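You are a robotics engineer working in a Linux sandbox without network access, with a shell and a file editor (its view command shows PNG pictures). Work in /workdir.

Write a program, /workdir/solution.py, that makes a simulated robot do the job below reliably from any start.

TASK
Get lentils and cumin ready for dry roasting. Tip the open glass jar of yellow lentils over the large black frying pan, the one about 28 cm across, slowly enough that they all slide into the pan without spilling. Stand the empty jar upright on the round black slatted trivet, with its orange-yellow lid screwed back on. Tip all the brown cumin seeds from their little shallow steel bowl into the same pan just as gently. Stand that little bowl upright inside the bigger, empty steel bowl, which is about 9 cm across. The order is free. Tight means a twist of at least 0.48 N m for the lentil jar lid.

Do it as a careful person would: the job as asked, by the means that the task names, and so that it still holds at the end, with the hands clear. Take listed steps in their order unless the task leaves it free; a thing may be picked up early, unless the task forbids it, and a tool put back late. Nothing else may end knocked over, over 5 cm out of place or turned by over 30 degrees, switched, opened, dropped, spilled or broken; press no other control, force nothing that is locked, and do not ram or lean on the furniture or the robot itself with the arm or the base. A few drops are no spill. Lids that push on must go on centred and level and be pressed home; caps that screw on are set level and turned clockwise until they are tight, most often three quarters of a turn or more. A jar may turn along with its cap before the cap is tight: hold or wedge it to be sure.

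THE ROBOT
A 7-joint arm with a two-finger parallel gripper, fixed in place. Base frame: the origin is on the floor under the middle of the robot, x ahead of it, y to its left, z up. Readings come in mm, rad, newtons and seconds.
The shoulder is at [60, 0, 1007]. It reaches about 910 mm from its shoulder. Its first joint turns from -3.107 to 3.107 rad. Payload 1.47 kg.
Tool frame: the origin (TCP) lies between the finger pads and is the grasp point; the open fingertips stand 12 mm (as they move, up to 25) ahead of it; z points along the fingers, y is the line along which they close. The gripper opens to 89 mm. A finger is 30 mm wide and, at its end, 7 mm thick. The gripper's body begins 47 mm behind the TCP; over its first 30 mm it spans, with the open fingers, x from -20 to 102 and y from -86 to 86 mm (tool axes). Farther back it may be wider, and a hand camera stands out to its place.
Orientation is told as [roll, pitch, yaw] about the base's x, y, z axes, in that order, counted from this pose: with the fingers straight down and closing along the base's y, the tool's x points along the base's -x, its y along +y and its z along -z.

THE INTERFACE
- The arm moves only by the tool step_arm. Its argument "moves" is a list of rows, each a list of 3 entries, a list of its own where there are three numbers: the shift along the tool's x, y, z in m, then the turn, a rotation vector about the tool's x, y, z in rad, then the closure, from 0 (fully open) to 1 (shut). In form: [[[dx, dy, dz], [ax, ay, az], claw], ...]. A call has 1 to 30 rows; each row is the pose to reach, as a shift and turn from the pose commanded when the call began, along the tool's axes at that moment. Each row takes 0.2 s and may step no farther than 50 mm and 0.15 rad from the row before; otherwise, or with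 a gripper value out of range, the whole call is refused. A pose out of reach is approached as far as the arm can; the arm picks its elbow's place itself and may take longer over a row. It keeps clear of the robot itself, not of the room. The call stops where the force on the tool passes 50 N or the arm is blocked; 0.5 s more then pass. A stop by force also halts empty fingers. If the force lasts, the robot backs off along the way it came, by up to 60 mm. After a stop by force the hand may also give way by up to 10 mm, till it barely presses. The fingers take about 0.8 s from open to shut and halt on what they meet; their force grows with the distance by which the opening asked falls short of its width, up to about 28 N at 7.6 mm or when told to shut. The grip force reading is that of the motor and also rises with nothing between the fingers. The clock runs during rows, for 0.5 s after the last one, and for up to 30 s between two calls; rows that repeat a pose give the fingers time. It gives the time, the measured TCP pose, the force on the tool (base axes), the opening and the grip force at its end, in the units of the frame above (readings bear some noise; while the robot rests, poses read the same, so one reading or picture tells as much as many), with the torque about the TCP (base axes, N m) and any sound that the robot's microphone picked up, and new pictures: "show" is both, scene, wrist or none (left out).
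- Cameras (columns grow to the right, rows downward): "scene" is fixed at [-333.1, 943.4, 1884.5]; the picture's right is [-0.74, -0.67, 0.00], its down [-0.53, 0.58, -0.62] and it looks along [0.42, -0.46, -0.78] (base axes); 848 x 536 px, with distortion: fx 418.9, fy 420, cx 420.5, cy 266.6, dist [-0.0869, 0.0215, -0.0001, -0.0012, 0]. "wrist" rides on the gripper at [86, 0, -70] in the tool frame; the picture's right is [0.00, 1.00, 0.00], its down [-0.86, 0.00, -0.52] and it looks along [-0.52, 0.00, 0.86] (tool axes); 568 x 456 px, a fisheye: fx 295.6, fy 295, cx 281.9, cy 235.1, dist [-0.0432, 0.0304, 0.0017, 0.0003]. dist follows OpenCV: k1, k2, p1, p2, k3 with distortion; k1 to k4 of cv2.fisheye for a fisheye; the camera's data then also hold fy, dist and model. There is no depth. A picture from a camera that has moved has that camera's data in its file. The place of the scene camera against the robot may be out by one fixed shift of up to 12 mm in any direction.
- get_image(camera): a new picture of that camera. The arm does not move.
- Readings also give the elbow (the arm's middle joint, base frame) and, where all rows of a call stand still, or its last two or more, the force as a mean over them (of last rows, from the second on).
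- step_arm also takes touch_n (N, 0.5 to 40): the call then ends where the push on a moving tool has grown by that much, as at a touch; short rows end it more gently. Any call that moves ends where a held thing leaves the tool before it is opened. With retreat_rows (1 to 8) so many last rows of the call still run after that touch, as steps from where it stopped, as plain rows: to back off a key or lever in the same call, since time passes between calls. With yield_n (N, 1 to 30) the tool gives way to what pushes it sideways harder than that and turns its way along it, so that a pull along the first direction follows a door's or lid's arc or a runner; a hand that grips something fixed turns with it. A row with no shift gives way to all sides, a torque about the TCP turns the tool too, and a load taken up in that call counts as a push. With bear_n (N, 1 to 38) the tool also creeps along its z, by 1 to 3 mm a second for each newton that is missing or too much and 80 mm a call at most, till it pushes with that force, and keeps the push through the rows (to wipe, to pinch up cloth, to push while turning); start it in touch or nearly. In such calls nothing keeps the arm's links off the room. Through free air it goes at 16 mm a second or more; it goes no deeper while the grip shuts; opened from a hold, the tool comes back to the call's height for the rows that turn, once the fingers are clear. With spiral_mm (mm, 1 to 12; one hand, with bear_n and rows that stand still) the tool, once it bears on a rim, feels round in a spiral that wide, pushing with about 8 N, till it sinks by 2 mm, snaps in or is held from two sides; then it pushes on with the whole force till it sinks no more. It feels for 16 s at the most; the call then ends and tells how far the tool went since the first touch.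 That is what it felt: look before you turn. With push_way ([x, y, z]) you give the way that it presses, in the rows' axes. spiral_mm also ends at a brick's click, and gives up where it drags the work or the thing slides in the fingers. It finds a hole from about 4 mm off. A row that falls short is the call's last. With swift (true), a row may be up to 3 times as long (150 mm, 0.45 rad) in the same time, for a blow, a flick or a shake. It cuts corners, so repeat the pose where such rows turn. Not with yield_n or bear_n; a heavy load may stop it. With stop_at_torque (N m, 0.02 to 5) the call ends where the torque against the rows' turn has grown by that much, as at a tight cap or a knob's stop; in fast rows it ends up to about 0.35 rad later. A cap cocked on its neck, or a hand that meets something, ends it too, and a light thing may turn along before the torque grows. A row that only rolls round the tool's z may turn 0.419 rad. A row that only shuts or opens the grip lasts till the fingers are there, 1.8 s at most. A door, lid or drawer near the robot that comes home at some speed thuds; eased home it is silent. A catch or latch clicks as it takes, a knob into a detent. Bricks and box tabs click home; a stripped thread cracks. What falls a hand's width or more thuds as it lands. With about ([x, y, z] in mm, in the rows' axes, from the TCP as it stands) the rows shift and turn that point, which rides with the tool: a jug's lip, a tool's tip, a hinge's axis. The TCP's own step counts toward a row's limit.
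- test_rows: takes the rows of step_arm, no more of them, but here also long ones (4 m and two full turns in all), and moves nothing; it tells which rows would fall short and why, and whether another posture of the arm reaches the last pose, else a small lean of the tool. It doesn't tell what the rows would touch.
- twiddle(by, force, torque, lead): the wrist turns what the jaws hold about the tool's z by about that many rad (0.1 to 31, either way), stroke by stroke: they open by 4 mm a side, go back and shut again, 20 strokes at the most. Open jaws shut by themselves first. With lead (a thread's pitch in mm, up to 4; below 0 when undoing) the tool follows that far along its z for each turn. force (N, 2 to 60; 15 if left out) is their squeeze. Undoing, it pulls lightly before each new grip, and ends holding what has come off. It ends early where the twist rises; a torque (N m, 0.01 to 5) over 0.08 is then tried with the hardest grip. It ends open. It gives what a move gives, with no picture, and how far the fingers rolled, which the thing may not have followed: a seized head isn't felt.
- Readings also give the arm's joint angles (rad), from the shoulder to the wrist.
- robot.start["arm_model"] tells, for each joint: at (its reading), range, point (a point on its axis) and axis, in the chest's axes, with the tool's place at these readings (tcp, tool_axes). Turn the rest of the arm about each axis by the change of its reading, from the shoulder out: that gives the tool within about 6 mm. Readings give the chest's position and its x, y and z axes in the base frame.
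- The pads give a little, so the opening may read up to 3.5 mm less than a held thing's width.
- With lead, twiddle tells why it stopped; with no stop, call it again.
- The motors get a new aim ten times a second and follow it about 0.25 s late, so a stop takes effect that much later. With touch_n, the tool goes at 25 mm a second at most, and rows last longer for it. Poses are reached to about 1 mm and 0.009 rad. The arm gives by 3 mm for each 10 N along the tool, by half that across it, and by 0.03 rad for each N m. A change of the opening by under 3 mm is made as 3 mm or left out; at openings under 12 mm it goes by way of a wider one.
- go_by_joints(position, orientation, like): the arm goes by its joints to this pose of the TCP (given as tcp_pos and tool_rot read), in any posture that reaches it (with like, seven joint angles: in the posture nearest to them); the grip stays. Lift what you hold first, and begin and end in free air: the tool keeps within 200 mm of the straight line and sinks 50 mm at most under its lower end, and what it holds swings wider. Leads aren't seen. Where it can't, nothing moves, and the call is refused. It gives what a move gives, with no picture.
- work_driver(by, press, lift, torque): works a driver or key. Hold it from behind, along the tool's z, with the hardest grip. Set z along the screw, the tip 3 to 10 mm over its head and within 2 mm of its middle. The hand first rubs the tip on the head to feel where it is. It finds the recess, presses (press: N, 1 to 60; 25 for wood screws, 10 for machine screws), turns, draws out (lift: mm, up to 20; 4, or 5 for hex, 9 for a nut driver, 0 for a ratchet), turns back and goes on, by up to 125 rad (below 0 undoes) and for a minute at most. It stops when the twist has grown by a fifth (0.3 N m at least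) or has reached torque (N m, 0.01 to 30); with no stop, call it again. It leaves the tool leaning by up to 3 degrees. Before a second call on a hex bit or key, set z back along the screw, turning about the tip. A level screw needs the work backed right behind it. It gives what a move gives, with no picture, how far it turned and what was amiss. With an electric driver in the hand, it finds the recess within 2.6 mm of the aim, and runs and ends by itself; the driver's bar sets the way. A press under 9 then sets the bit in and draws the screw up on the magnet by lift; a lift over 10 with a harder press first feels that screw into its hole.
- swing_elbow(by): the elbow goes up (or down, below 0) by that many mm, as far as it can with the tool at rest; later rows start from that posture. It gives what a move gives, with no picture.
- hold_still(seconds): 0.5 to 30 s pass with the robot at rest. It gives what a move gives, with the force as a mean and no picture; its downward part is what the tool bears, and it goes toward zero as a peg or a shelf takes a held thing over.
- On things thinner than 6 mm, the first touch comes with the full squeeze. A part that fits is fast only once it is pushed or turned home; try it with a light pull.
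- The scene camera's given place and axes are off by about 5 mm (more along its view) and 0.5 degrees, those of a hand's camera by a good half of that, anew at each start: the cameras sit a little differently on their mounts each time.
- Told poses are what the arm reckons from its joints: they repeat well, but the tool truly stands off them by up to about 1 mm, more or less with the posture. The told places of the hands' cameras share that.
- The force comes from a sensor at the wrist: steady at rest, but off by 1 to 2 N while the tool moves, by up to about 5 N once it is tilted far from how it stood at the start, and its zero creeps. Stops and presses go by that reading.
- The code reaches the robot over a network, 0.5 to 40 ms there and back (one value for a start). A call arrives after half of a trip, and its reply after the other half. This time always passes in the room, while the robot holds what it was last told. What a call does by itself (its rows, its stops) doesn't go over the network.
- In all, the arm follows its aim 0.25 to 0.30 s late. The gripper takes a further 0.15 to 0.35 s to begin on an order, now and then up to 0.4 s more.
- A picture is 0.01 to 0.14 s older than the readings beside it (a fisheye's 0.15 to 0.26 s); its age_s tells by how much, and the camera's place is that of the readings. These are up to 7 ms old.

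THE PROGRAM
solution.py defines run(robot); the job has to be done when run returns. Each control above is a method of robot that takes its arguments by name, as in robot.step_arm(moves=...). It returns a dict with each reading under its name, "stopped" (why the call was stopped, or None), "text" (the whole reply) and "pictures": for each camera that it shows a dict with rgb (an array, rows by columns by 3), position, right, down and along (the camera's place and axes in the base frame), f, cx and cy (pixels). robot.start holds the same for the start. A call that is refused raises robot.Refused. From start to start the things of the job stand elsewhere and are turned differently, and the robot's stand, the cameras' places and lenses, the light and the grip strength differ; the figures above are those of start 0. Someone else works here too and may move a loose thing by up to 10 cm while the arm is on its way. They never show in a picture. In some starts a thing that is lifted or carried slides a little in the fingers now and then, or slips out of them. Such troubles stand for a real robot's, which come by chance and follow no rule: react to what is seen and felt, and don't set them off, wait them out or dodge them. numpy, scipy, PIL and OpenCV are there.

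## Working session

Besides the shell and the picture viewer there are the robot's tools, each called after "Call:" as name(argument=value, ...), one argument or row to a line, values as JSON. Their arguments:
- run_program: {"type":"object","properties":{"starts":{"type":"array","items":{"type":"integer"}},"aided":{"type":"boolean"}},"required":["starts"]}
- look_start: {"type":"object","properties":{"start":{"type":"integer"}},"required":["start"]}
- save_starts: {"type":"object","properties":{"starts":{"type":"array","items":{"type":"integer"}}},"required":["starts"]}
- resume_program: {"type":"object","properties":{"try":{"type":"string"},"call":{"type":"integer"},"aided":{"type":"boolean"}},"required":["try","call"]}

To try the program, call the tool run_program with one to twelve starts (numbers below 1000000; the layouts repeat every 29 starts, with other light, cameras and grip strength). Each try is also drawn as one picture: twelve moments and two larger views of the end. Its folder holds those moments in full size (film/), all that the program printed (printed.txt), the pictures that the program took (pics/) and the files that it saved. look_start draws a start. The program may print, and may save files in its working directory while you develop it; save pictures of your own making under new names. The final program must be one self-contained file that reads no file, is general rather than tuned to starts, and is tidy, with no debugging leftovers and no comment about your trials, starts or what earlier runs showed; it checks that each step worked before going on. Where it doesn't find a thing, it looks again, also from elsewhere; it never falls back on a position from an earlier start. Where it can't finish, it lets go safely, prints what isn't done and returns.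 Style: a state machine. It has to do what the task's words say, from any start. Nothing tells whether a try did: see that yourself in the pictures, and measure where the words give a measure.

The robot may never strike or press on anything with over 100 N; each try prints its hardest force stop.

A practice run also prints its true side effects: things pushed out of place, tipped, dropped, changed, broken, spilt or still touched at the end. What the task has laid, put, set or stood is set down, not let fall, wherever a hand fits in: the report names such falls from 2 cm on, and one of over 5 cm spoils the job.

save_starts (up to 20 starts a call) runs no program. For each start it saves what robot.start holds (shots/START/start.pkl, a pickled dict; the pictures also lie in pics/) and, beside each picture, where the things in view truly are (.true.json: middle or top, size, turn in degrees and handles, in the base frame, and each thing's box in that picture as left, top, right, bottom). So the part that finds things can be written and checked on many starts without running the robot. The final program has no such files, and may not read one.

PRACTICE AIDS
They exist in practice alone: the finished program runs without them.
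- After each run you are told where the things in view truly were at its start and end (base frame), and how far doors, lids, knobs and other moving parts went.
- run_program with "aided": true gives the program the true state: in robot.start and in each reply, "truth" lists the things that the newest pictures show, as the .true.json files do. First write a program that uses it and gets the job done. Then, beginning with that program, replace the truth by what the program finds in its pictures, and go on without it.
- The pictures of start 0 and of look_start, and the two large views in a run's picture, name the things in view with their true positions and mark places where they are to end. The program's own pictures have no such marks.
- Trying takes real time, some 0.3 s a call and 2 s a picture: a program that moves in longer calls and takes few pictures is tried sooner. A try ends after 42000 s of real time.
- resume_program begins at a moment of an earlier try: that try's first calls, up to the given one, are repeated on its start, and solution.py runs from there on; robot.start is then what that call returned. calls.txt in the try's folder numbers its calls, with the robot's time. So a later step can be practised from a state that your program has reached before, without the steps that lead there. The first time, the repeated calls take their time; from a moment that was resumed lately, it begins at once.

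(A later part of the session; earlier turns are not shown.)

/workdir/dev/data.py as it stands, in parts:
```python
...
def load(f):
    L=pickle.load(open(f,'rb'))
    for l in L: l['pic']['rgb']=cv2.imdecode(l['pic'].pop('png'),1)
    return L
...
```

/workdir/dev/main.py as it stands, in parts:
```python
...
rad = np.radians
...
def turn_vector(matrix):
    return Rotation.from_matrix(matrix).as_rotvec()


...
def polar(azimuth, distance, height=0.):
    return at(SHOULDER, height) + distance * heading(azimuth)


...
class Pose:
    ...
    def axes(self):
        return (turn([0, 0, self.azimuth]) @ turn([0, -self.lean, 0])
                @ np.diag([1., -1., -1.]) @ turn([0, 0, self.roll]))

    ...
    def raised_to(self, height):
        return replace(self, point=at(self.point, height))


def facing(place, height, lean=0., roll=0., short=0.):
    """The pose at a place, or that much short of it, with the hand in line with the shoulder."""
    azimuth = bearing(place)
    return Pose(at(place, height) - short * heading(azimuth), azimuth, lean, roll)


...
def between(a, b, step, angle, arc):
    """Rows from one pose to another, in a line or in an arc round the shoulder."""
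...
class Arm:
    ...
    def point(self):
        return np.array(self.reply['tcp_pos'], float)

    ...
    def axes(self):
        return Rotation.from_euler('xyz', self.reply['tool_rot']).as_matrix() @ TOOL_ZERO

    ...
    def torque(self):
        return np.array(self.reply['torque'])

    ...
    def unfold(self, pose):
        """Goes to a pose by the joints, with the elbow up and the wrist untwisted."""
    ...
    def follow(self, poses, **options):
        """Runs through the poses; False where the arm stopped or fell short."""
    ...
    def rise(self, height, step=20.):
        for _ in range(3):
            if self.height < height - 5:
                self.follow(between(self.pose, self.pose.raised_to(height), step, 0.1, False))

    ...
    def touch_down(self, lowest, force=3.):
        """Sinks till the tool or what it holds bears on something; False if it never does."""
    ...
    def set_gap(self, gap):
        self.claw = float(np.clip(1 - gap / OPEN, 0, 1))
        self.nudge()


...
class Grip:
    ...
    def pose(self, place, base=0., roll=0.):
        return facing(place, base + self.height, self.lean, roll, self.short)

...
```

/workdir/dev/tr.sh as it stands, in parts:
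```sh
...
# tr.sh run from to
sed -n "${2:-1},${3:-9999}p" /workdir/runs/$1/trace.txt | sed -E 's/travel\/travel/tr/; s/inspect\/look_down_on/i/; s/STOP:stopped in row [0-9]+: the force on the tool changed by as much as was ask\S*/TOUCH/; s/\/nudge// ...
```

```bash
cd /workdir; for s in 22 23 26; do echo == $s; grep -n "empty_bowl\|recover" runs/037_start$s/trace.txt | sed -E 's/travel\/travel/tr/; s/, /,/g; s/^[0-9]+://; s/empty_bowl\///; s/inspect\/look_down_on/i/' | cut -c1-300 | sed -n 2,20p; done
```

```text
== 22
144 look find/i/look 
145 289s empty/take/travel/rise [309.6,429.7,1139.2] F[0.3,0.1,0.2] T0.01 g88.5 q[1.2,-0.2,-0.1,1.9,-0.0,1.1,0.0]   | 
146 291s empty/take/travel/unfold [332.3,471.6,1139.9] F[0.8,-0.1,0.6] T0.09 g88.5 q[1.0,-0.3,0.0,2.3,0.0,0.3,-0.0]   | 
147 292s empty/take/travel/go [333.5,470.5,1090.6] F[0.6,0.0,0.3] T0.07 g88.5 q[1.0,-0.3,0.0,2.4,0.0,0.2,-0.0]   | 
148 294s empty/take/travel/go [332.5,471.9,1005.0] F[0.7,-0.0,0.5] T0.07 g88.5 q[1.1,-0.1,-0.0,2.5,0.1,-0.1,-0.1]   | 
149 look empty/take/still_at/look 
150 295s empty/take/set_gap/nudge [332.6,471.9,1005.0] F[0.6,0.0,0.5] T0.08 g73.7 q[1.1,-0.1,-0.0,2.5,0.1,-0.1,-0.1]   | 
151 298s empty/take/go [332.9,470.7,946.2] F[0.6,0.0,0.7] T0.06 g73.7 q[1.1,0.0,-0.0,2.6,-0.0,-0.3,0.0]   | 
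152 300s empty/take/set_gap/nudge [332.8,470.7,946.5] F[0.6,-0.0,0.8] T0.07 g60.1 q[1.1,0.0,-0.0,2.6,-0.0,-0.3,0.0]   | 
153 301s empty/take/nudge [332.8,470.7,946.5] F[0.5,0.0,0.8] T0.07 g60.1 q[1.1,0.0,-0.0,2.6,-0.0,-0.3,0.0]   | 
154 304s empty/pour/carry/lift_to/go [332.8,471.1,1012.2] F[0.7,-0.1,0.1] T0.07 g60.1 q[1.0,-0.1,-0.0,2.5,0.0,-0.1,-0.0]   | cumin [338,480,991] y-137 t0
155 309s empty/pour/carry/go [81.9,565.9,1008.5] F[1.7,-0.2,-0.3] T0.81 g60.1 q[1.6,-0.1,-0.0,2.4,0.2,-0.1,-0.1]   | cumin [81,576,988] y-108 t0
156 310s recover/put_back/carry/lift_to/go [43.9,569.3,1011.3] F[-22.3,0.7,-2.1] T-1.34 g60.1 q[1.5,-0.1,0.1,2.4,0.1,-0.1,-0.1]   | cumin [42,579,990] y-105 t0
157 311s recover/touch_down/nudge [61.8,563.8,1013.4] F[0.4,-0.3,-0.3] T-0.36 g60.1 q[1.3,-0.1,0.3,2.4,-0.1,-0.1,0.1]   | cumin [64,574,993] y-107 t2
158 316s recover/touch_down/nudge [71.9,566.8,963.3] F[1.3,-0.4,1.5] T0.16 g60.1 q[1.3,0.1,0.3,2.5,0.2,-0.3,-0.2] STOP:stopped in row 22: the force on the tool changed by as much as was ask  | cumin [72,577,943] y-108 t1
159 317s recover/touch_down/nudge [71.8,566.8,962.9] F[1.4,-0.5,2.3] T0.16 g60.1 q[1.3,0.1,0.3,2.5,0.2,-0.3,-0.2]   | 
160 318s recover/set_gap/nudge [71.8,566.8,961.7] F[1.4,-0.3,0.8] T0.16 g74.1 q[1.3,0.1,0.3,2.5,0.2,-0.3,-0.2]   | cumin [72,574,942] y-102 t12
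161 322s recover/rise [72.6,567.2,1089.9] F[1.4,-0.1,0.1] T0.16 g74.1 q[1.0,-0.2,0.6,2.3,0.4,0.2,-0.3]   | 
162 323s recover/set_gap/nudge [72.2,567.2,1089.9] F[1.3,-0.1,0.1] T0.16 g88.9 q[1.0,-0.2,0.6,2.3,0.4,0.2,-0.3]   | 
== 23
166 look find/i/look 
167 309s empty/take/travel/rise [343.4,389.3,1139.6] F[-0.3,0.1,-0.5] T-0.03 g89.0 q[0.8,-0.3,0.1,1.9,0.0,1.1,-0.0]   | 
168 310s empty/take/travel/unfold [371.0,428.4,1140.2] F[0.0,-0.5,-0.7] T-0.02 g89.0 q[0.9,-0.4,0.1,2.3,0.0,0.3,-0.0]   | 
169 312s empty/take/travel/go [371.1,428.3,1089.6] F[-0.2,-0.5,-0.5] T-0.02 g89.0 q[0.9,-0.3,0.1,2.4,0.1,0.1,-0.0]   | 
170 314s empty/take/travel/go [371.6,427.8,1006.4] F[0.0,-0.4,-0.4] T-0.02 g89.0 q[0.9,-0.2,0.0,2.6,0.1,-0.1,-0.1]   | 
171 look empty/take/still_at/look 
172 315s empty/take/set_gap/nudge [371.6,427.8,1006.4] F[-0.0,-0.4,-0.4] T-0.02 g73.6 q[0.9,-0.2,0.0,2.6,0.1,-0.1,-0.1]   | 
173 318s empty/take/go [371.5,428.5,945.8] F[0.0,-0.1,-0.5] T-0.04 g73.6 q[1.1,-0.0,-0.1,2.6,-0.0,-0.3,0.0]   | 
174 320s empty/take/set_gap/nudge [371.7,428.3,945.9] F[-0.0,-0.2,-0.2] T-0.04 g61.1 q[1.1,-0.0,-0.1,2.6,-0.0,-0.3,0.0]   | 
175 321s empty/take/nudge [371.7,428.3,945.9] F[-0.0,-0.2,-0.3] T-0.03 g61.1 q[1.1,-0.0,-0.1,2.6,-0.0,-0.3,0.0]   | 
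176 323s empty/pour/carry/lift_to/go [372.1,427.9,1011.1] F[-0.2,-0.6,-0.9] T-0.02 g61.1 q[0.9,-0.2,0.0,2.6,0.1,-0.1,-0.1]   | cumin [377,435,991] y-133 t0
177 330s empty/pour/carry/go [15.4,603.4,1009.1] F[-1.0,-0.4,-0.7] T-2.29 g61.1 q[1.4,0.1,0.2,2.3,-0.0,-0.1,-0.0] STOP:stopped in row 27: the arm was blocked; the commanded pose is now the  ['stops so far: 1'] | cumin [13,611,990] y-93 t1
178 331s recover/put_back/carry/lift_to/go [64.9,599.0,1028.3] F[21.6,-1.4,-3.0] T1.34 g59.5 q[1.6,0.0,-0.0,2.3,-0.3,-0.1,0.3] STOP:stopped in row 2: the arm was blocked; the commanded pose is now the m ['stops so far: 2'] | cumin [62,607,1006] y-99 t2
179 332s recover/touch_down/nudge [149.6,618.2,1123.4] F[-2.3,-1.1,-2.6] T2.28 g59.5 q[1.5,-0.0,-0.1,2.1,-0.5,0.0,0.5] STOP:stopped in row 3: the arm was blocked; the commanded pose is now the m ['stops so far: 3'] | pan [-49,661,967] y85 t4; cumin [161,628,1105] y-112 t8
180 340s recover/touch_down/nudge [157.3,615.6,947.9] F[0.0,-0.5,-0.7] T-0.04 g61.1 q[1.2,0.3,0.2,2.0,-2.6,0.1,2.6] STOP:stopped in row 30: the force on the tool changed by as much as was ask ['heard: thud','stops so far: 3'] | pan [-569,342,26] y-135 t175; cumin [160,627,930] y-112 t6; steel [202,5
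181 342s recover/touch_down/nudge [157.0,616.1,947.0] F[-0.2,-0.5,-0.6] T-0.04 g61.1 q[1.2,0.3,0.2,1.9,-2.6,0.1,2.6]  ['stops so far: 3'] | 
182 343s recover/set_gap/nudge [157.1,616.1,947.1] F[-0.1,-0.5,-0.3] T-0.05 g73.6 q[1.2,0.3,0.2,1.9,-2.6,0.1,2.6]  ['stops so far: 3'] | cumin [160,627,926] y-113 t0
== 26
161 look find/i/look 
162 308s empty/take/travel/rise [288.2,449.2,1140.2] F[0.6,-0.2,-0.7] T0.04 g88.8 q[0.9,-0.2,0.2,1.9,0.0,1.1,-0.0]   | 
163 310s empty/take/travel/unfold [308.6,492.5,1140.2] F[0.5,-0.1,-0.7] T0.08 g88.8 q[1.1,-0.3,0.0,2.3,0.0,0.3,-0.0]   | 
164 311s empty/take/travel/go [309.1,492.6,1090.0] F[0.6,-0.3,-0.7] T0.07 g88.8 q[1.1,-0.2,0.0,2.4,0.0,0.1,-0.0]   | 
165 313s empty/take/travel/go [310.0,492.2,1005.7] F[0.5,-0.4,-0.6] T0.07 g88.8 q[1.1,-0.1,0.0,2.5,0.0,-0.1,-0.0]   | 
166 look empty/take/still_at/look 
167 314s empty/take/set_gap/nudge [310.0,492.2,1005.8] F[0.4,-0.4,-0.5] T0.08 g74.0 q[1.1,-0.1,0.0,2.5,0.0,-0.1,-0.0]   | 
168 317s empty/take/go [309.0,491.9,946.1] F[0.6,-0.2,-0.6] T0.1 g74.0 q[1.1,0.1,-0.0,2.5,0.0,-0.3,-0.0]   | 
169 319s empty/take/set_gap/nudge [309.0,491.9,946.3] F[0.6,-0.3,-0.5] T0.11 g60.8 q[1.1,0.1,-0.0,2.5,0.0,-0.3,-0.0]   | 
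170 320s empty/take/nudge [309.0,491.9,946.3] F[0.6,-0.4,-0.5] T0.09 g60.8 q[1.1,0.1,-0.0,2.5,0.0,-0.3,-0.0]   | 
171 323s empty/pour/carry/lift_to/go [309.0,492.1,1011.4] F[0.9,-0.4,-0.8] T0.1 g60.8 q[1.1,-0.1,0.0,2.5,0.0,-0.1,-0.0]   | cumin [312,499,991] y52 t0
172 329s empty/pour/carry/go [11.6,638.6,1010.4] F[0.4,-0.2,-0.9] T0.04 g60.8 q[1.5,0.2,0.1,2.2,-0.1,-0.1,0.1]   | cumin [10,646,990] y84 t0
173 332s empty/pour/go [12.9,639.5,1079.8] F[0.4,-0.1,-1.0] T0.06 g59.6 q[1.3,0.1,0.3,2.1,-0.0,0.1,-0.5]   | cumin [17,647,1061] y102 t25
174 look empty/pour/look 
175 335s empty/pour/go [7.1,704.1,1064.6] F[0.6,-0.5,-0.8] T0.1 g59.6 q[1.8,0.5,-0.3,2.0,-0.1,-0.7,-0.3]   | cumin [11,719,1052] y103 t43
176 339s empty/pour/go [7.1,704.0,1054.6] F[0.5,-0.3,-0.9] T0.09 g59.6 q[2.0,0.5,-0.4,2.0,-0.1,-0.8,-0.8]   | cumin [15,721,1047] y127 t69
177 346s empty/pour/go [6.5,704.3,1055.3] F[0.4,-0.2,-0.8] T0.07 g59.6 q[2.0,0.6,-0.5,2.0,-0.2,-0.8,-1.6]   | cumin [14,722,1056] y140 t102
178 352s empty/pour/go [6.7,704.3,1055.5] F[0.5,-0.2,-0.9] T0.09 g59.6 q[2.0,0.6,-0.5,2.0,-0.1,-0.9,-2.2] STOP:stopped in row 28: the arm was blocked (arm near the robot's body); th ['stops so far: 1'] | cumin [9,722,1062] y134 t126
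179 354s recover/put_back/carry/lift_to/go [6.6,704.5,1095.6] F[0.7,-0.2,-1.0] T0.12 g59.2 q[2.0,0.5,-0.5,2.0,-0.2,-0.8,-2.2]  ['stops so far: 1'] | cumin [8,721,1101] y136 t128
```

View /workdir/runs/037_start23/film.png

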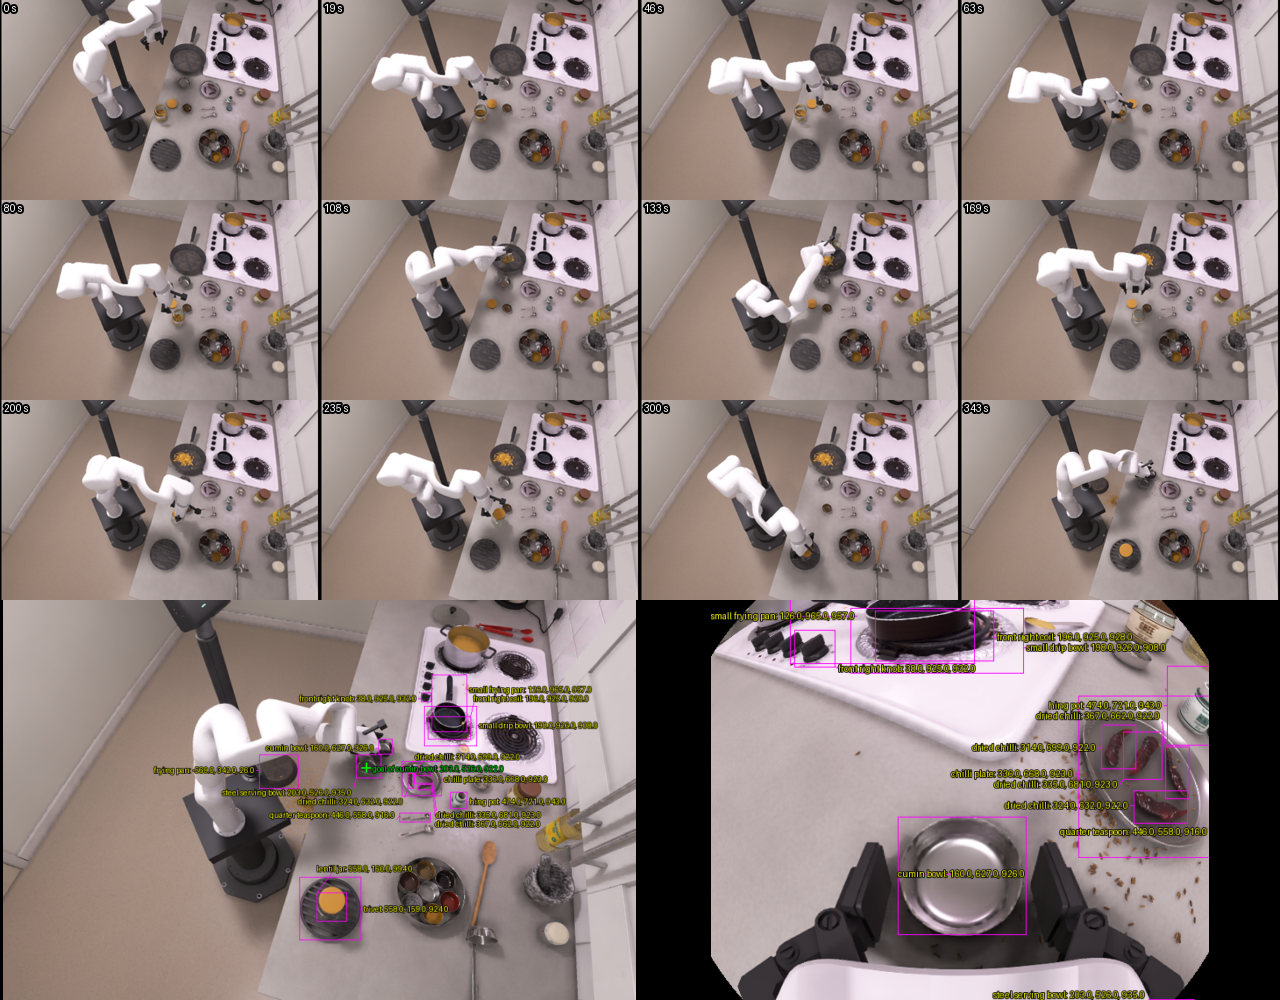

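```bash
cd /workdir && for r in 036_start8 036_start12 036_start14 037_start15 037_start18 037_start17 037_start24 037_start16; do echo == $r; grep "empty_bowl/empty/\(pour\|stand_at\)" runs/$r/trace.txt | grep -v " look " | grep -v "lower\|let_go" | head -11 | sed -E 's/, /,/g; s/empty_bowl\/empty\///; s/\| .*//; s/F\[[^]]*\] //; s/ g[0-9.]+//' | awk '{printf "%s %s %s %s %s\n",$3,$4,$5,$6,$7}' | cut -c1-120; done; python - <<'E'
import pickle
s=pickle.load(open('/workdir/shots/0/start.pkl','rb'))
for j in s['arm_model']['joints'] if 'joints' in s['arm_model'] else s['arm_model']: print(j)
E
```

```text
== 036_start8
pour/travel/rise [237.9,544.8,1026.5] T-0.18 q[1.2,-0.1,0.0,2.4,-0.1,-0.0,0.1] 
pour/travel/travel/go [46.0,602.5,1081.2] T0.05 q[1.4,-0.1,0.2,2.2,0.1,0.1,-0.1] 
pour/go [41.0,602.2,1080.1] T0.03 q[1.5,-0.1,0.1,2.2,0.1,0.1,-0.6] 
pour/go [39.4,667.1,1065.2] T0.17 q[1.3,0.4,0.3,2.2,0.1,-0.8,-0.7] 
pour/go [39.1,666.2,1054.9] T0.14 q[1.4,0.4,0.2,2.2,0.0,-0.9,-1.2] 
pour/go [38.8,666.6,1054.7] T0.1 q[1.6,0.4,-0.0,2.2,-0.0,-0.9,-1.9] 
pour/go [39.9,666.9,1055.7] T0.14 q[1.7,0.4,-0.2,2.2,-0.1,-0.9,-2.5] 
pour/go [39.0,667.1,1054.5] T0.11 q[1.7,0.4,-0.2,2.2,-0.0,-0.9,-2.5] 
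pour/go [39.1,666.7,1080.2] T0.04 q[2.1,0.2,-0.5,2.0,0.3,0.2,-0.2] 
stand_at/travel/travel/go [227.5,541.5,1025.8] T0.0 q[1.7,-0.1,-0.5,2.4,-0.4,-0.0,0.4] 
== 036_start12
pour/travel/rise [339.8,472.7,1025.5] T-0.11 q[0.9,-0.1,0.2,2.5,0.2,-0.1,-0.2] 
pour/travel/travel/go [41.8,671.8,1081.3] T-0.08 q[1.2,0.2,0.4,1.9,-0.2,0.2,0.2] 
pour/go [41.1,673.4,1079.4] T-0.04 q[1.1,0.2,0.5,1.9,-0.3,0.2,-0.3] 
pour/go [39.2,738.3,1066.2] T-0.05 q[2.0,0.6,-0.6,1.8,-0.3,-0.7,-0.0] 
pour/go [39.2,737.6,1054.2] T-0.13 q[2.0,0.6,-0.6,1.9,-0.2,-0.8,-0.7] 
pour/go [38.6,738.7,1055.1] T-0.11 q[2.0,0.7,-0.6,1.8,-0.2,-0.8,-1.4] 
pour/go [38.8,738.1,1054.5] T-0.11 q[2.0,0.7,-0.6,1.8,-0.2,-0.8,-2.2] 
pour/go [38.8,738.2,1055.8] T-0.13 q[2.0,0.7,-0.6,1.9,-0.1,-0.8,-2.2] 
pour/go [39.7,737.7,1079.7] T-0.08 q[1.9,0.4,-0.3,1.6,0.3,0.3,-0.3] 
stand_at/travel/travel/go [338.5,471.8,1023.0] T-0.07 q[1.4,-0.1,-0.5,2.4,-0.6,-0.1,0.5] 
== 036_start14
pour/travel/rise [444.3,458.2,1026.1] T0.05 q[0.9,0.0,0.0,2.3,0.0,-0.0,-0.0] 
pour/travel/travel/go [105.5,604.3,1080.2] T0.03 q[1.2,-0.1,0.3,2.2,0.1,0.1,-0.1] 
pour/go [105.3,603.1,1079.6] T0.02 q[1.2,-0.1,0.3,2.2,0.1,0.1,-0.6] 
pour/go [108.6,668.1,1065.1] T0.02 q[1.3,0.4,0.2,2.2,0.0,-0.8,-0.6] 
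pour/go [109.5,667.7,1054.8] T0.06 q[1.4,0.4,0.1,2.2,0.0,-0.9,-1.2] 
pour/go [109.7,668.0,1054.8] T0.04 q[1.6,0.4,-0.1,2.2,-0.0,-0.9,-1.8] 
pour/go [109.2,667.8,1055.5] T0.06 q[1.7,0.4,-0.3,2.2,-0.1,-0.9,-2.5] 
pour/go [110.0,668.4,1055.3] T0.05 q[1.7,0.4,-0.3,2.2,-0.1,-0.9,-2.5] 
pour/go [109.1,667.2,1079.8] T0.03 q[1.9,0.2,-0.4,1.9,0.3,0.2,-0.2] 
stand_at/travel/travel/go [424.6,439.0,1027.1] T0.08 q[1.4,-0.1,-0.5,2.4,-0.4,-0.0,0.3] 
== 037_start15
pour/carry/lift_to/go [187.7,462.5,1010.9] T0.05 q[1.3,-0.4,0.0,2.7,0.1,-0.1,-0.1] 
pour/carry/go [72.2,637.1,1011.5] T0.03 q[1.6,0.2,-0.0,2.2,0.1,-0.1,-0.1] 
pour/go [73.7,637.9,1080.0] T0.03 q[1.6,0.1,-0.0,2.1,0.1,0.1,-0.6] 
pour/go [74.3,702.5,1065.5] T0.08 q[1.3,0.4,0.3,2.0,0.1,-0.7,-0.7] 
pour/go [74.0,702.8,1054.8] T0.09 q[1.4,0.5,0.1,2.0,0.0,-0.8,-1.2] 
pour/go [74.3,702.7,1054.6] T0.06 q[1.6,0.5,-0.1,2.0,-0.0,-0.8,-1.8] 
pour/go [74.8,702.9,1055.8] T0.07 q[1.8,0.5,-0.3,2.0,-0.1,-0.8,-2.4] 
pour/go [73.8,703.2,1054.6] T0.08 q[1.8,0.5,-0.3,2.0,-0.1,-0.8,-2.4] 
pour/go [74.4,701.9,1081.0] T0.0 q[1.9,0.3,-0.4,1.8,0.4,0.2,-0.3] 
stand_at/carry/lift_to/go [74.7,702.8,1009.9] T0.01 q[1.8,0.4,-0.2,1.9,0.5,0.0,-0.4] 
stand_at/carry/go [231.8,467.1,1012.0] T0.03 q[1.4,-0.3,-0.3,2.6,-0.8,-0.1,0.7] 
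== 037_start18
pour/carry/lift_to/go [289.0,446.3,1012.5] T0.16 q[1.1,-0.3,-0.0,2.6,0.0,-0.1,-0.0] 
pour/carry/go [43.6,531.0,1011.8] T0.07 q[1.7,-0.2,-0.1,2.6,0.1,-0.1,-0.1] 
pour/go [43.7,530.7,1079.7] T0.12 q[1.7,-0.3,-0.1,2.4,-0.1,0.1,-0.4] 
pour/go [40.2,596.2,1065.8] T0.36 q[1.5,0.2,0.1,2.4,-0.0,-0.9,-0.5] 
pour/go [41.2,595.4,1053.8] T0.41 q[1.6,0.2,-0.0,2.4,-0.0,-1.0,-1.1] 
pour/go [40.6,595.8,1056.2] T0.35 q[1.7,0.2,-0.1,2.4,-0.0,-1.0,-1.9] 
pour/go [41.5,595.9,1054.2] T0.3 q[1.8,0.3,-0.3,2.4,-0.1,-1.0,-2.5] 
pour/go [39.9,596.3,1055.0] T0.4 q[1.8,0.3,-0.3,2.4,-0.0,-1.0,-2.5] 
pour/go [40.9,595.8,1080.5] T0.14 q[1.5,-0.1,0.1,2.2,0.1,0.1,-0.1] 
stand_at/carry/lift_to/go [40.2,595.5,1010.9] T0.09 q[1.5,0.0,0.2,2.3,0.1,-0.1,-0.1] 
stand_at/carry/go [275.2,435.9,1012.4] T0.09 q[1.1,-0.3,0.1,2.7,0.1,-0.1,-0.1] 
== 037_start17
pour/carry/lift_to/go [302.3,493.4,1011.2] T-0.1 q[1.1,-0.1,-0.0,2.5,-0.0,-0.1,0.0] 
pour/carry/go [93.6,604.3,1035.8] T-1.49 q[1.4,0.0,0.2,2.3,0.4,-0.0,-0.4] STOP:stopped
== 037_start24
pour/carry/lift_to/go [374.8,451.5,1010.6] T0.06 q[1.0,-0.1,-0.0,2.5,-0.0,-0.1,0.0] 
pour/carry/go [51.2,567.2,1017.0] T-1.1 q[1.6,-0.1,-0.0,2.4,0.2,-0.1,-0.2] 
== 037_start16
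pour/carry/lift_to/go [333.8,530.5,1010.6] T0.02 q[1.2,0.0,-0.1,2.3,-0.1,-0.1,0.1] 
pour/carry/go [89.5,593.7,1018.7] T-0.6 q[1.4,0.0,0.1,2.3,-0.1,-0.1,0.1] 
at
range
point
axis
slides
tcp
tool_axes
```

```bash
cd /workdir && grep -h "^178 " runs/037_start26/trace.txt | cut -c1-400; grep -n "^178" -A3 runs/037_start26/calls.txt | cut -c1-300; cat > dev/x20.py <<'E'

def run(robot):
    arm=Arm(robot); arm.pose=facing(arm.point,arm.height,rad(50))
    arm.rise(225)
    def swing(r,h,lean,step,gap=None):
        a=facing(polar(rad(50),r),h,rad(lean)); b=facing(polar(rad(85),r+25),h,rad(lean))
        if not arm.unfold(a.raised_to(240)): print('no unfold'); return
        arm.follow(between(arm.pose,a,20,0.1,False)+[a]*2)
        t0=arm.torque[2]; q0=arm.reply['joint angles']
        ok=arm.follow(between(a,b,step,0.1,True)+[b]*2)
        out=[]
        for k in range(3):
            out.append('%.1f/%.2f'%(np.linalg.norm(arm.point-b.point),arm.torque[2]-t0))
            arm.reply=robot.hold_still(seconds=0.5)
        print(r,h,lean,step,ok,out,np.round(q0,2)[[1,5]],np.round(arm.reply['joint angles'],2))
        arm.pose=replace(b,point=arm.point)
        try: arm.rise(240)
        except Exception as e: print(e)
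    for lean in (65,60,56,53,44,50): swing(550,110,lean,20)
    for lean in (70,65,60,55,50): swing(580,165,lean,20)
E
cat dev/main.py dev/x20.py > solution.py
```

```text
178 352s empty_bowl/empty/pour/go [6.7, 704.3, 1055.5] F[0.5, -0.2, -0.9] T0.09 g59.6 q[2.0, 0.6, -0.5, 2.0, -0.1, -0.9, -2.2] STOP:stopped in row 28: the arm was blocked (arm near the robot's body); th ['stops so far: 1'] | cumin [9, 722, 1062] y134 t126
178:178 352.0 s step_arm
179-179 354.0 s step_arm
180-180 360.5 s step_arm
181-181 361.9 s step_arm
```

Call:
resume_program(
  try="runs/037_start22",
  call=148,
  aided=true,
)

```text
start 22: the program ran to its end; ended at 456 s after 78 calls; force stops 0; side effects: none; picture: runs/038_start22/film.png
truly, at the start (base frame, mm): lentil jar middle [446.0, 246.0, 976.0], turned 133.0 degrees; frying pan middle [8.0, 699.0, 958.0], turned 135.0 degrees; trivet middle [722.0, 17.0, 924.0], turned 87.0 degrees; cumin bowl middle [339.0, 479.0, 926.0], turned -137.0 degrees; steel serving bowl middle [211.0, 381.0, 935.0], turned 46.0 degrees; lentil jar lid middle [332.0, 332.0, 922.0], turned -45.0 degrees
truly, at the end (base frame, mm): lentil jar middle [722.0, 16.0, 994.0], turned 49.0 degrees; frying pan middle [8.0, 699.0, 958.0], turned 135.0 degrees; trivet middle [722.0, 17.0, 924.0], turned 87.0 degrees; cumin bowl middle [339.0, 479.0, 926.0], turned -137.0 degrees; steel serving bowl middle [211.0, 381.0, 935.0], turned 46.0 degrees; dried chilli middle [349.0, 663.0, 922.0], turned 35.0 degrees; dried chilli middle [359.0, 597.0, 922.0], turned -31.0 degrees; chilli plate middle [371.0, 633.0, 923.0], turned -45.0 degrees; dried chilli middle [370.0, 646.0, 923.0], turned -149.0 degrees; front right knob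 middle [73.0, 890.0, 932.0], turned to 0.0 degrees (shut 0.0, open 180.0); dried chilli middle [402.0, 627.0, 922.0], turned 73.0 degrees; small frying pan middle [161.0, 930.0, 957.0], turned 141.0 degrees; front right coil middle [231.0, 889.0, 928.0], turned to -0.0 degrees (shut 0.0, open 100.0); small drip bowl middle [233.0, 891.0, 908.0], turned -45.0 degrees; back right knob middle [27.0, 936.0, 932.0], turned to 0.0 degrees (shut 0.0, open 180.0); measuring tablespoon middle [399.0, 865.0, 927.0], turned 22.0 degrees
truly, parts that move: top right drawer unit pan drawer slides from 0 (shut) to 475 (open) mm: 0 at the start, 0 to 0 on the way, 0 at the end; front right knob turns from 0 (shut) to 180 (open) degrees: 0 at the start, 0 to 0 on the way, 0 at the end; front right coil turns from 0 (shut) to 100 (open) degrees: -0 at the start, -0 to -0 on the way, -0 at the end; back right knob turns from 0 (shut) to 180 (open) degrees: 0 at the start, 0 to 0 on the way, 0 at the end
550 110 65 20 True ['1.8/0.15', '1.8/0.16', '1.8/0.14'] [-0.04 -0.55] [ 1.18  0.03  0.32  2.5   0.04 -0.52 -0.04]
550 110 60 20 True ['0.9/0.15', '0.9/0.14', '0.9/0.14'] [-0.09 -0.39] [ 1.09 -0.02  0.38  2.48 -0.05 -0.36  0.04]
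550 110 56 20 True ['2.1/0.10', '2.1/0.10', '2.1/0.11'] [-0.12 -0.25] [ 1.2  -0.04  0.27  2.44 -0.07 -0.24  0.07]
550 110 53 20 True ['1.3/0.15', '1.4/0.15', '1.4/0.15'] [-0.13 -0.16] [ 1.53 -0.06 -0.06  2.42 -0.04 -0.15  0.03]
550 110 44 20 True ['0.8/0.12', '0.8/0.12', '0.8/0.12'] [-0.15  0.12] [ 1.15 -0.07  0.34  2.31  0.08  0.13 -0.05]
550 110 50 20 True ['0.3/0.12', '0.4/0.12', '0.4/0.12'] [-0.14 -0.06] [ 1.25 -0.06  0.25  2.38  0.11 -0.05 -0.09]
580 165 70 20 True ['0.9/0.14', '0.9/0.14', '0.9/0.14'] [-0.04 -0.51] [ 0.96  0.04  0.53  2.39  0.03 -0.5  -0.04]
580 165 65 20 True ['1.3/0.15', '1.5/0.15', '1.5/0.14'] [-0.09 -0.34] [ 1.08 -0.    0.42  2.36  0.05 -0.34 -0.05]
580 165 60 20 True ['1.5/0.14', '1.4/0.15', '1.4/0.14'] [-0.11 -0.19] [ 1.28 -0.03  0.18  2.31 -0.09 -0.18  0.08]
580 165 55 20 True ['3.0/0.12', '3.0/0.13', '3.0/0.14'] [-0.13 -0.04] [ 1.19 -0.04  0.3   2.25  0.1  -0.02 -0.09]
580 165 50 20 True ['2.0/0.16', '2.0/0.14', '2.0/0.13'] [-0.13  0.11] [ 1.1  -0.05  0.39  2.19  0.07  0.13 -0.05]
```

```bash
cd /workdir && cat > dev/x20.py <<'E'

def run(robot):
    arm=Arm(robot); arm.claw=1.; arm.pose=facing(arm.point,96,rad(50))
    a=arm.pose; b=facing([70,567],96,rad(50))
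    P=between(a,b,20,0.1,True)
    def rep(tag): print(tag,arm.point.round(1),np.round(arm.force,1),np.round(arm.torque,2),np.round(arm.reply['joint angles'],2),np.round(arm.reply['elbow']),arm.reply['stopped'],round(arm.reply['time_s'],1))
    rep('start')
    for i in range(0,len(P),3):
        arm.follow(P[i:i+3]); rep(i)
    for k in range(3):
        arm.reply=robot.hold_still(seconds=0.5); rep('hold')
    P=between(b,a,20,0.1,True)
    arm.follow(P+[a]*2); rep('back')
    arm.follow(between(a,b,20,0.1,True)+[b]*2); rep('forth')
    for k in range(3):
        arm.reply=robot.hold_still(seconds=0.5); rep('hold')
E
cat dev/main.py dev/x20.py > solution.py
```

```text
(no output)
```

Call:
resume_program(
  try="runs/037_start22",
  call=154,
  aided=true,
)

```text
start 22: the program ran to its end; ended at 329 s after 15 calls; force stops 0; side effects: cumin bowl is still touched; cumin bowl does not stay where it was left; picture: runs/039_start22/film.png
truly, at the start (base frame, mm): lentil jar middle [446.0, 246.0, 976.0], turned 133.0 degrees; frying pan middle [8.0, 699.0, 958.0], turned 135.0 degrees; trivet middle [722.0, 17.0, 924.0], turned 87.0 degrees; cumin bowl middle [339.0, 479.0, 926.0], turned -137.0 degrees; steel serving bowl middle [211.0, 381.0, 935.0], turned 46.0 degrees; lentil jar lid middle [332.0, 332.0, 922.0], turned -45.0 degrees
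truly, at the end (base frame, mm): lentil jar middle [722.0, 16.0, 994.0], turned 49.0 degrees; frying pan middle [8.0, 699.0, 958.0], turned 135.0 degrees; trivet middle [722.0, 17.0, 924.0], turned 87.0 degrees; cumin bowl middle [37.0, 578.0, 995.0], turned -104.0 degrees; steel serving bowl middle [211.0, 381.0, 935.0], turned 46.0 degrees; dried chilli middle [359.0, 597.0, 922.0], turned -31.0 degrees; dried chilli middle [349.0, 663.0, 922.0], turned 35.0 degrees; front right knob middle [73.0, 890.0, 932.0], turned to 0.0 degrees (shut 0.0, open 180.0); chilli plate middle [371.0, 633.0, 923.0], turned -45.0 degrees; dried chilli middle [370.0, 646.0, 923.0], turned -149.0 degrees; small frying pan middle [161.0, 930.0, 957.0], turned 141.0 degrees; back right knob middle [27.0, 936.0, 932.0], turned to 0.0 degrees (shut 0.0, open 180.0); dried chilli middle [402.0, 627.0, 922.0], turned 73.0 degrees; front right coil middle [231.0, 889.0, 928.0], turned to -0.0 degrees (shut 0.0, open 100.0); small drip bowl middle [233.0, 891.0, 908.0], turned -45.0 degrees; back left knob middle [-19.0, 981.0, 932.0], turned to 0.0 degrees (shut 0.0, open 180.0)
truly, parts that move: top right drawer unit pan drawer slides from 0 (shut) to 475 (open) mm: 0 at the start, 0 to 0 on the way, 0 at the end; front right coil turns from 0 (shut) to 100 (open) degrees: -0 at the start, -0 to -0 on the way, -0 at the end; front right knob turns from 0 (shut) to 180 (open) degrees: 0 at the start, 0 to 0 on the way, 0 at the end; back right knob turns from 0 (shut) to 180 (open) degrees: 0 at the start, 0 to 0 on the way, 0 at the end; back left knob turns from 0 (shut) to 180 (open) degrees: 0 at the start, 0 to 0 on the way, 0 at the end
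start [ 332.8  471.2 1012.2] [ 0.7 -0.1  0.1] [-0.02  0.08  0.07] [ 1.05 -0.14 -0.    2.51  0.   -0.1  -0.  ] [  66.   11. 1304.] None 304.0
0 [ 297.5  494.2 1010.4] [ 1.1 -0.2  0.3] [-0.03  0.1   0.11] [ 1.14 -0.12 -0.01  2.5   0.02 -0.11 -0.02] [  68.   16. 1304.] None 305.9
3 [ 256.1  515.1 1010.8] [ 1.6 -0.3 -0.1] [0.01 0.13 0.16] [ 1.13 -0.11  0.07  2.48 -0.   -0.1   0.  ] [  65.   19. 1304.] None 307.9
6 [ 214.6  533.1 1010.5] [ 0.9  0.  -0.1] [0.   0.08 0.12] [ 1.28 -0.1   0.02  2.47  0.04 -0.11 -0.04] [  66.   23. 1304.] None 309.1
9 [ 176.3  546.3 1011.2] [ 2.8 -0.5 -0.4] [0.05 0.17 0.21] [ 1.37 -0.09  0.    2.46  0.07 -0.11 -0.06] [  65.   26. 1303.] None 310.3
12 [ 122.5  559.5 1010.3] [-1.6  0.2  0. ] [ 0.   -0.04 -0.03] [ 1.35 -0.07  0.12  2.44  0.02 -0.1  -0.02] [  61.   31. 1303.] None 311.5
15 [  85.1  565.6 1011.9] [-1.5 -0.5  0. ] [ 0.05 -0.04  0.  ] [ 1.51 -0.06  0.04  2.43  0.13 -0.1  -0.11] [  60.   33. 1303.] None 312.8
18 [  60.4  567.1 1010.9] [-10.5  -0.1  -0.8] [ 0.09 -0.57 -0.59] [ 1.44 -0.06  0.13  2.43  0.06 -0.1  -0.04] [  57.   35. 1303.] None 313.7
hold [  47.4  569.6 1008.7] [2.6 0.1 0. ] [-0.15 -1.12 -1.21] [ 1.55 -0.05  0.07  2.42  0.13 -0.1  -0.1 ] [  57.   37. 1302.] None 314.7
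hold [  82.2  568.6 1009.9] [ 2.8 -0.6  0.1] [-0.24  0.49  0.5 ] [ 1.56 -0.05  0.    2.42  0.17 -0.1  -0.13] [  60.   37. 1302.] None 315.7
hold [ 105.5  564.1 1009. ] [ 1.2 -0.2 -0.3] [0.02 1.74 2.  ] [ 1.51 -0.06  0.01  2.43  0.14 -0.1  -0.11] [  62.   35. 1303.] None 316.8
back [ 306.9  485.7 1014.9] [ 0.8 -0.1  0.2] [-0.05  0.09  0.08] [ 1.01 -0.14  0.08  2.51 -0.02 -0.11  0.02] [  62.   12. 1304.] None 321.5
forth [  75.9  566.  1010.7] [ 0.8 -0.2 -0.2] [0.06 0.38 0.45] [ 1.51 -0.06  0.05  2.43  0.12 -0.11 -0.1 ] [  59.   34. 1303.] None 326.3
hold [  68.   566.2 1011.7] [ 0.6 -0.2  0. ] [ 0.08 -0.14 -0.09] [ 1.45 -0.07  0.12  2.44  0.06 -0.1  -0.06] [  58.   33. 1303.] None 327.3
hold [  41.7  567.5 1015.3] [ 1.2 -0.4  0.1] [-0.07 -1.32 -1.51] [ 1.48 -0.07  0.13  2.43  0.06 -0.1  -0.06] [  56.   33. 1303.] None 328.4
hold [  46.6  567.9 1014.9] [ 3.3 -0.3 -0.4] [-0.2  -0.97 -1.03] [ 1.64 -0.06 -0.01  2.42  0.21 -0.09 -0.18] [  58.   34. 1303.] None 329.4
```

```bash
cd /workdir && cat > dev/x20.py <<'E'

def run(robot):
    arm=Arm(robot); arm.claw=1.; arm.pose=facing(arm.point,96,rad(50))
    def test(r,h,lean):
        b=facing(polar(rad(62),r),h,rad(lean)); a=facing(polar(rad(56),r),h,rad(lean))
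        arm.follow(between(arm.pose,a,15,0.08,True)+between(a,b,20,0.1,True)+[b]*2)
        T=[];P=[]
        for k in range(5):
            arm.reply=robot.hold_still(seconds=0.55); T.append(arm.torque[2]); P.append(arm.point)
        print(r,h,lean,'T range %.2f pos range %.1f'%(np.ptp(T),np.ptp(P,axis=0).max()),np.round(arm.reply['joint angles'],2)[[1,2,5]],arm.gap)
        arm.pose=b
    for r in (560,590):
        for lean in (66,62,59,56): test(r,96,lean)
    for r in (600,630):
        for lean in (70,66,62): test(r,165,lean)
    for lean in (50,58): test(610,165,lean)
    test(570,96,53)
E
cat dev/main.py dev/x20.py > solution.py
```

```text
(no output)
```

Call:
resume_program(
  try="runs/037_start22",
  call=154,
  aided=false,
)

```text
start 22: the program crashed; ended at 445 s after 97 calls; force stops 0; side effects: spilled 3 ml or g; cumin bowl is still touched; something was spilt; cumin bowl does not stay where it was left; picture: runs/040_start22/film.png
truly, at the start (base frame, mm): lentil jar middle [446.0, 246.0, 976.0], turned 133.0 degrees; frying pan middle [8.0, 699.0, 958.0], turned 135.0 degrees; trivet middle [722.0, 17.0, 924.0], turned 87.0 degrees; cumin bowl middle [339.0, 479.0, 926.0], turned -137.0 degrees; steel serving bowl middle [211.0, 381.0, 935.0], turned 46.0 degrees; lentil jar lid middle [332.0, 332.0, 922.0], turned -45.0 degrees
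truly, at the end (base frame, mm): lentil jar middle [722.0, 16.0, 994.0], turned 49.0 degrees; frying pan middle [8.0, 699.0, 958.0], turned 135.0 degrees; trivet middle [722.0, 17.0, 924.0], turned 87.0 degrees; cumin bowl middle [395.0, 533.0, 1054.0], turned -139.0 degrees; steel serving bowl middle [211.0, 381.0, 935.0], turned 46.0 degrees; dried chilli middle [359.0, 597.0, 922.0], turned -31.0 degrees; quarter teaspoon middle [482.0, 523.0, 916.0], turned -113.0 degrees; dried chilli middle [402.0, 627.0, 922.0], turned 73.0 degrees; chilli plate middle [371.0, 633.0, 923.0], turned -45.0 degrees; dried chilli middle [370.0, 646.0, 923.0], turned -149.0 degrees; measuring teaspoon middle [524.0, 494.0, 917.0], turned -107.0 degrees; dried chilli middle [349.0, 663.0, 922.0], turned 35.0 degrees; hing pot middle [509.0, 686.0, 943.0], turned -37.0 degrees; hing pot lid middle [554.0, 658.0, 921.0], turned -45.0 degrees; ground coriander cup middle [647.0, 430.0, 937.0], turned -45.0 degrees; garam masala cup middle [649.0, 366.0, 937.0], turned -45.0 degrees
560 96 66 T range 0.01 pos range 0.0 [ 0.04  0.06 -0.62] 60.1
560 96 62 T range 0.01 pos range 0.0 [-0.01  0.06 -0.48] 60.1
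560 96 59 T range 0.01 pos range 0.0 [-0.03  0.08 -0.39] 60.1
560 96 56 T range 0.01 pos range 0.0 [-0.06  0.09 -0.3 ] 60.1
590 96 66 T range 0.01 pos range 0.0 [ 0.12  0.11 -0.6 ] 60.1
590 96 62 T range 0.02 pos range 0.0 [ 0.08  0.12 -0.46] 60.1
590 96 59 T range 0.01 pos range 0.0 [ 0.06  0.13 -0.38] 60.1
590 96 56 T range 0.02 pos range 0.1 [ 0.04  0.14 -0.28] 60.1
600 165 70 T range 0.01 pos range 0.1 [ 0.02  0.16 -0.5 ] 60.1
600 165 66 T range 0.01 pos range 0.0 [-0.01  0.17 -0.37] 60.1
600 165 62 T range 0.00 pos range 0.0 [-0.04  0.15 -0.26] 60.1
630 165 70 T range 0.01 pos range 0.0 [ 0.11  0.2  -0.48] 60.1
630 165 66 T range 0.02 pos range 0.0 [ 0.08  0.2  -0.35] 60.1
630 165 62 T range 0.01 pos range 0.0 [ 0.06  0.21 -0.24] 60.1
610 165 50 T range 0.01 pos range 0.0 [-0.04  0.21  0.13] 60.1
610 165 58 T range 4.01 pos range 117.3 [-0.03  0.14 -0.13] 60.1
Traceback (most recent call last):
  File "solution.py", line 1022, in run
    test(570,96,53)
    ~~~~^^^^^^^^^^^
  File "solution.py", line 1011, in test
    arm.follow(between(arm.pose,a,15,0.08,True)+between(a,b,20,0.1,True)+[b]*2)
    ~~~~~~~~~~^^^^^^^^^^^^^^^^^^^^^^^^^^^^^^^^^^^^^^^^^^^^^^^^^^^^^^^^^^^^^^^^^
  File "solution.py", line 410, in follow
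    self.reply = self.robot.step_arm(moves=moves, **options)
                 ~~~~~~~~~~~~~~~~~~~^^^^^^^^^^^^^^^^^^^^^^^^
Refused: row 1 steps farther than a row can; nothing moved
```

```bash
cd /workdir && cat > dev/x20.py <<'E'

def run(robot):
    arm=Arm(robot); arm.claw=1.
    def rep(tag): print(tag,arm.point.round(1),np.round(arm.reply['joint angles'],2),np.round(arm.reply['elbow']),arm.reply['stopped'],round(arm.reply['time_s'],1))
    rep('start')
    arm.reply=robot.swing_elbow(by=100); rep('swing'); print(arm.reply['text'][:200].replace('\n',' | '))
    arm.pose=facing(arm.point,arm.height,rad(84),rad(-107))
    arm.pose=replace(arm.pose,roll=arm.pose.roll+turn_vector(arm.pose.axes.T@arm.axes)[2])
    for r in (-130,-150,-163):
        arm.follow(between(arm.pose,replace(arm.pose,roll=rad(r)),5,rad(1.5),False)); rep(r)
    arm.follow(between(arm.pose,facing(arm.point,165,rad(68)),5,0.12,False)); rep('upright')
    arm.reply=robot.swing_elbow(by=100); rep('swing')
    arm.follow(between(arm.pose,facing([309,492],165,rad(68)),20,0.12,True)); 
    arm.follow(between(arm.pose,facing([309,492],45,rad(50)),15,0.1,True)); arm.touch_down(20); arm.set_gap(74)
    arm.rise(165)
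    def test(r,h,lean):
        b=facing(polar(rad(62),r),h,rad(lean)); a=facing(polar(rad(56),r),h,rad(lean))
        arm.follow(between(arm.pose,a,15,0.08,True)+between(a,b,20,0.1,True)+[b]*2)
        T=[];P=[]
        for k in range(8):
            arm.reply=robot.hold_still(seconds=0.75); T.append(arm.torque[2]); P.append(arm.point)
        print(r,h,lean,'T range %.2f pos range %.1f'%(np.ptp(T),np.ptp(P,axis=0).max()),np.round(arm.reply['joint angles'],2)[[1,2,5]],arm.gap)
        arm.pose=b
    test(610,165,58); test(620,165,59); test(580,96,51); test(580,96,53)
E
cat dev/main.py dev/x20.py > solution.py
```

```text
(no output)
```

Call:
resume_program(
  try="runs/037_start26",
  call=177,
  aided=false,
)

```text
start 26: the program ran to its end; ended at 434 s after 49 calls; force stops 0; side effects: none; picture: runs/041_start26/film.png
truly, at the start (base frame, mm): lentil jar middle [404.0, 390.0, 976.0], turned -109.0 degrees; frying pan middle [-62.0, 769.0, 958.0], turned 135.0 degrees; trivet middle [629.0, 64.0, 924.0], turned -28.0 degrees; cumin bowl middle [311.0, 499.0, 926.0], turned 53.0 degrees; steel serving bowl middle [102.0, 488.0, 935.0], turned 96.0 degrees; lentil jar lid middle [262.0, 403.0, 922.0], turned -45.0 degrees
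truly, at the end (base frame, mm): lentil jar middle [630.0, 65.0, 994.0], turned 141.0 degrees; frying pan middle [-62.0, 769.0, 958.0], turned 135.0 degrees; trivet middle [629.0, 64.0, 924.0], turned -28.0 degrees; cumin bowl middle [312.0, 498.0, 926.0], turned 48.0 degrees; steel serving bowl middle [102.0, 488.0, 935.0], turned 96.0 degrees; quarter teaspoon middle [411.0, 594.0, 916.0], turned -113.0 degrees; measuring teaspoon middle [453.0, 565.0, 917.0], turned -107.0 degrees; dried chilli middle [289.0, 667.0, 922.0], turned -31.0 degrees; dried chilli middle [332.0, 698.0, 922.0], turned 73.0 degrees; chilli plate middle [301.0, 704.0, 923.0], turned -45.0 degrees; dried chilli middle [300.0, 716.0, 923.0], turned -149.0 degrees; dried chilli middle [279.0, 734.0, 922.0], turned 35.0 degrees; ground coriander cup middle [576.0, 500.0, 937.0], turned -45.0 degrees; garam masala cup middle [579.0, 436.0, 937.0], turned -45.0 degrees; hing pot middle [438.0, 757.0, 943.0], turned -37.0 degrees; hing pot lid middle [484.0, 728.0, 921.0], turned -45.0 degrees
truly, parts that move: top right drawer unit pan drawer slides from 0 (shut) to 475 (open) mm: 0 at the start, 0 to 0 on the way, 0 at the end; front right knob turns from 0 (shut) to 180 (open) degrees: 0 at the start, 0 to 0 on the way, 0 at the end; front right coil turns from 0 (shut) to 100 (open) degrees: -0 at the start, -0 to -0 on the way, -0 at the end; back right knob turns from 0 (shut) to 180 (open) degrees: 0 at the start, 0 to 0 on the way, 0 at the end; back left knob turns from 0 (shut) to 180 (open) degrees: 0 at the start, 0 to 0 on the way, 0 at the end
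start [   6.5  704.3 1055.5] [ 2.02  0.55 -0.51  2.   -0.15 -0.83 -1.55] [   0.  184. 1233.] None 345.9
swing [   7.   704.4 1055.5] [ 1.85  0.51 -0.28  2.   -0.1  -0.82 -1.71] [  23.  184. 1238.] None 347.0
time_s: 347.0 | tcp_pos: [7.0, 704.4, 1055.5] | tool_rot: [1.44, -0.328, 0.131] | contact_force: [0.4, -0.1, -1.0] | torque: [0.11, 0.01, 0.08] | finger_gap: 59.6 | grip_force: 25.2 | joint angles: [1.847, 0.513, -
-130 [   6.1  704.3 1055.8] [ 1.95  0.55 -0.4   2.   -0.07 -0.85 -2.03] [   7.  187. 1232.] None 350.3
-150 [   7.6  704.6 1055. ] [ 2.03  0.56 -0.5   2.   -0.11 -0.85 -2.29] [  -3.  186. 1230.] None 353.7
-163 [   7.   704.5 1055.9] [ 2.05  0.57 -0.53  2.   -0.1  -0.85 -2.51] [  -7.  186. 1230.] None 356.0
upright [   5.9  704.4 1080. ] [ 1.42  0.33  0.33  1.96  0.35 -0.34 -0.4 ] [  65.  142. 1268.] None 362.1
swing [   7.   704.5 1079.8] [ 1.42  0.33  0.33  1.96  0.35 -0.34 -0.4 ] [  65.  142. 1268.] None 363.0
610 165 58 T range 0.02 pos range 0.1 [-0.02 -0.27 -0.11] 74.0
620 165 59 T range 0.03 pos range 0.0 [ 0.02 -0.3  -0.15] 74.0
580 96 51 T range 0.03 pos range 0.1 [-0.02 -0.37 -0.13] 74.0
580 96 53 T range 0.02 pos range 0.1 [ 0.02 -0.47 -0.16] 74.0
```

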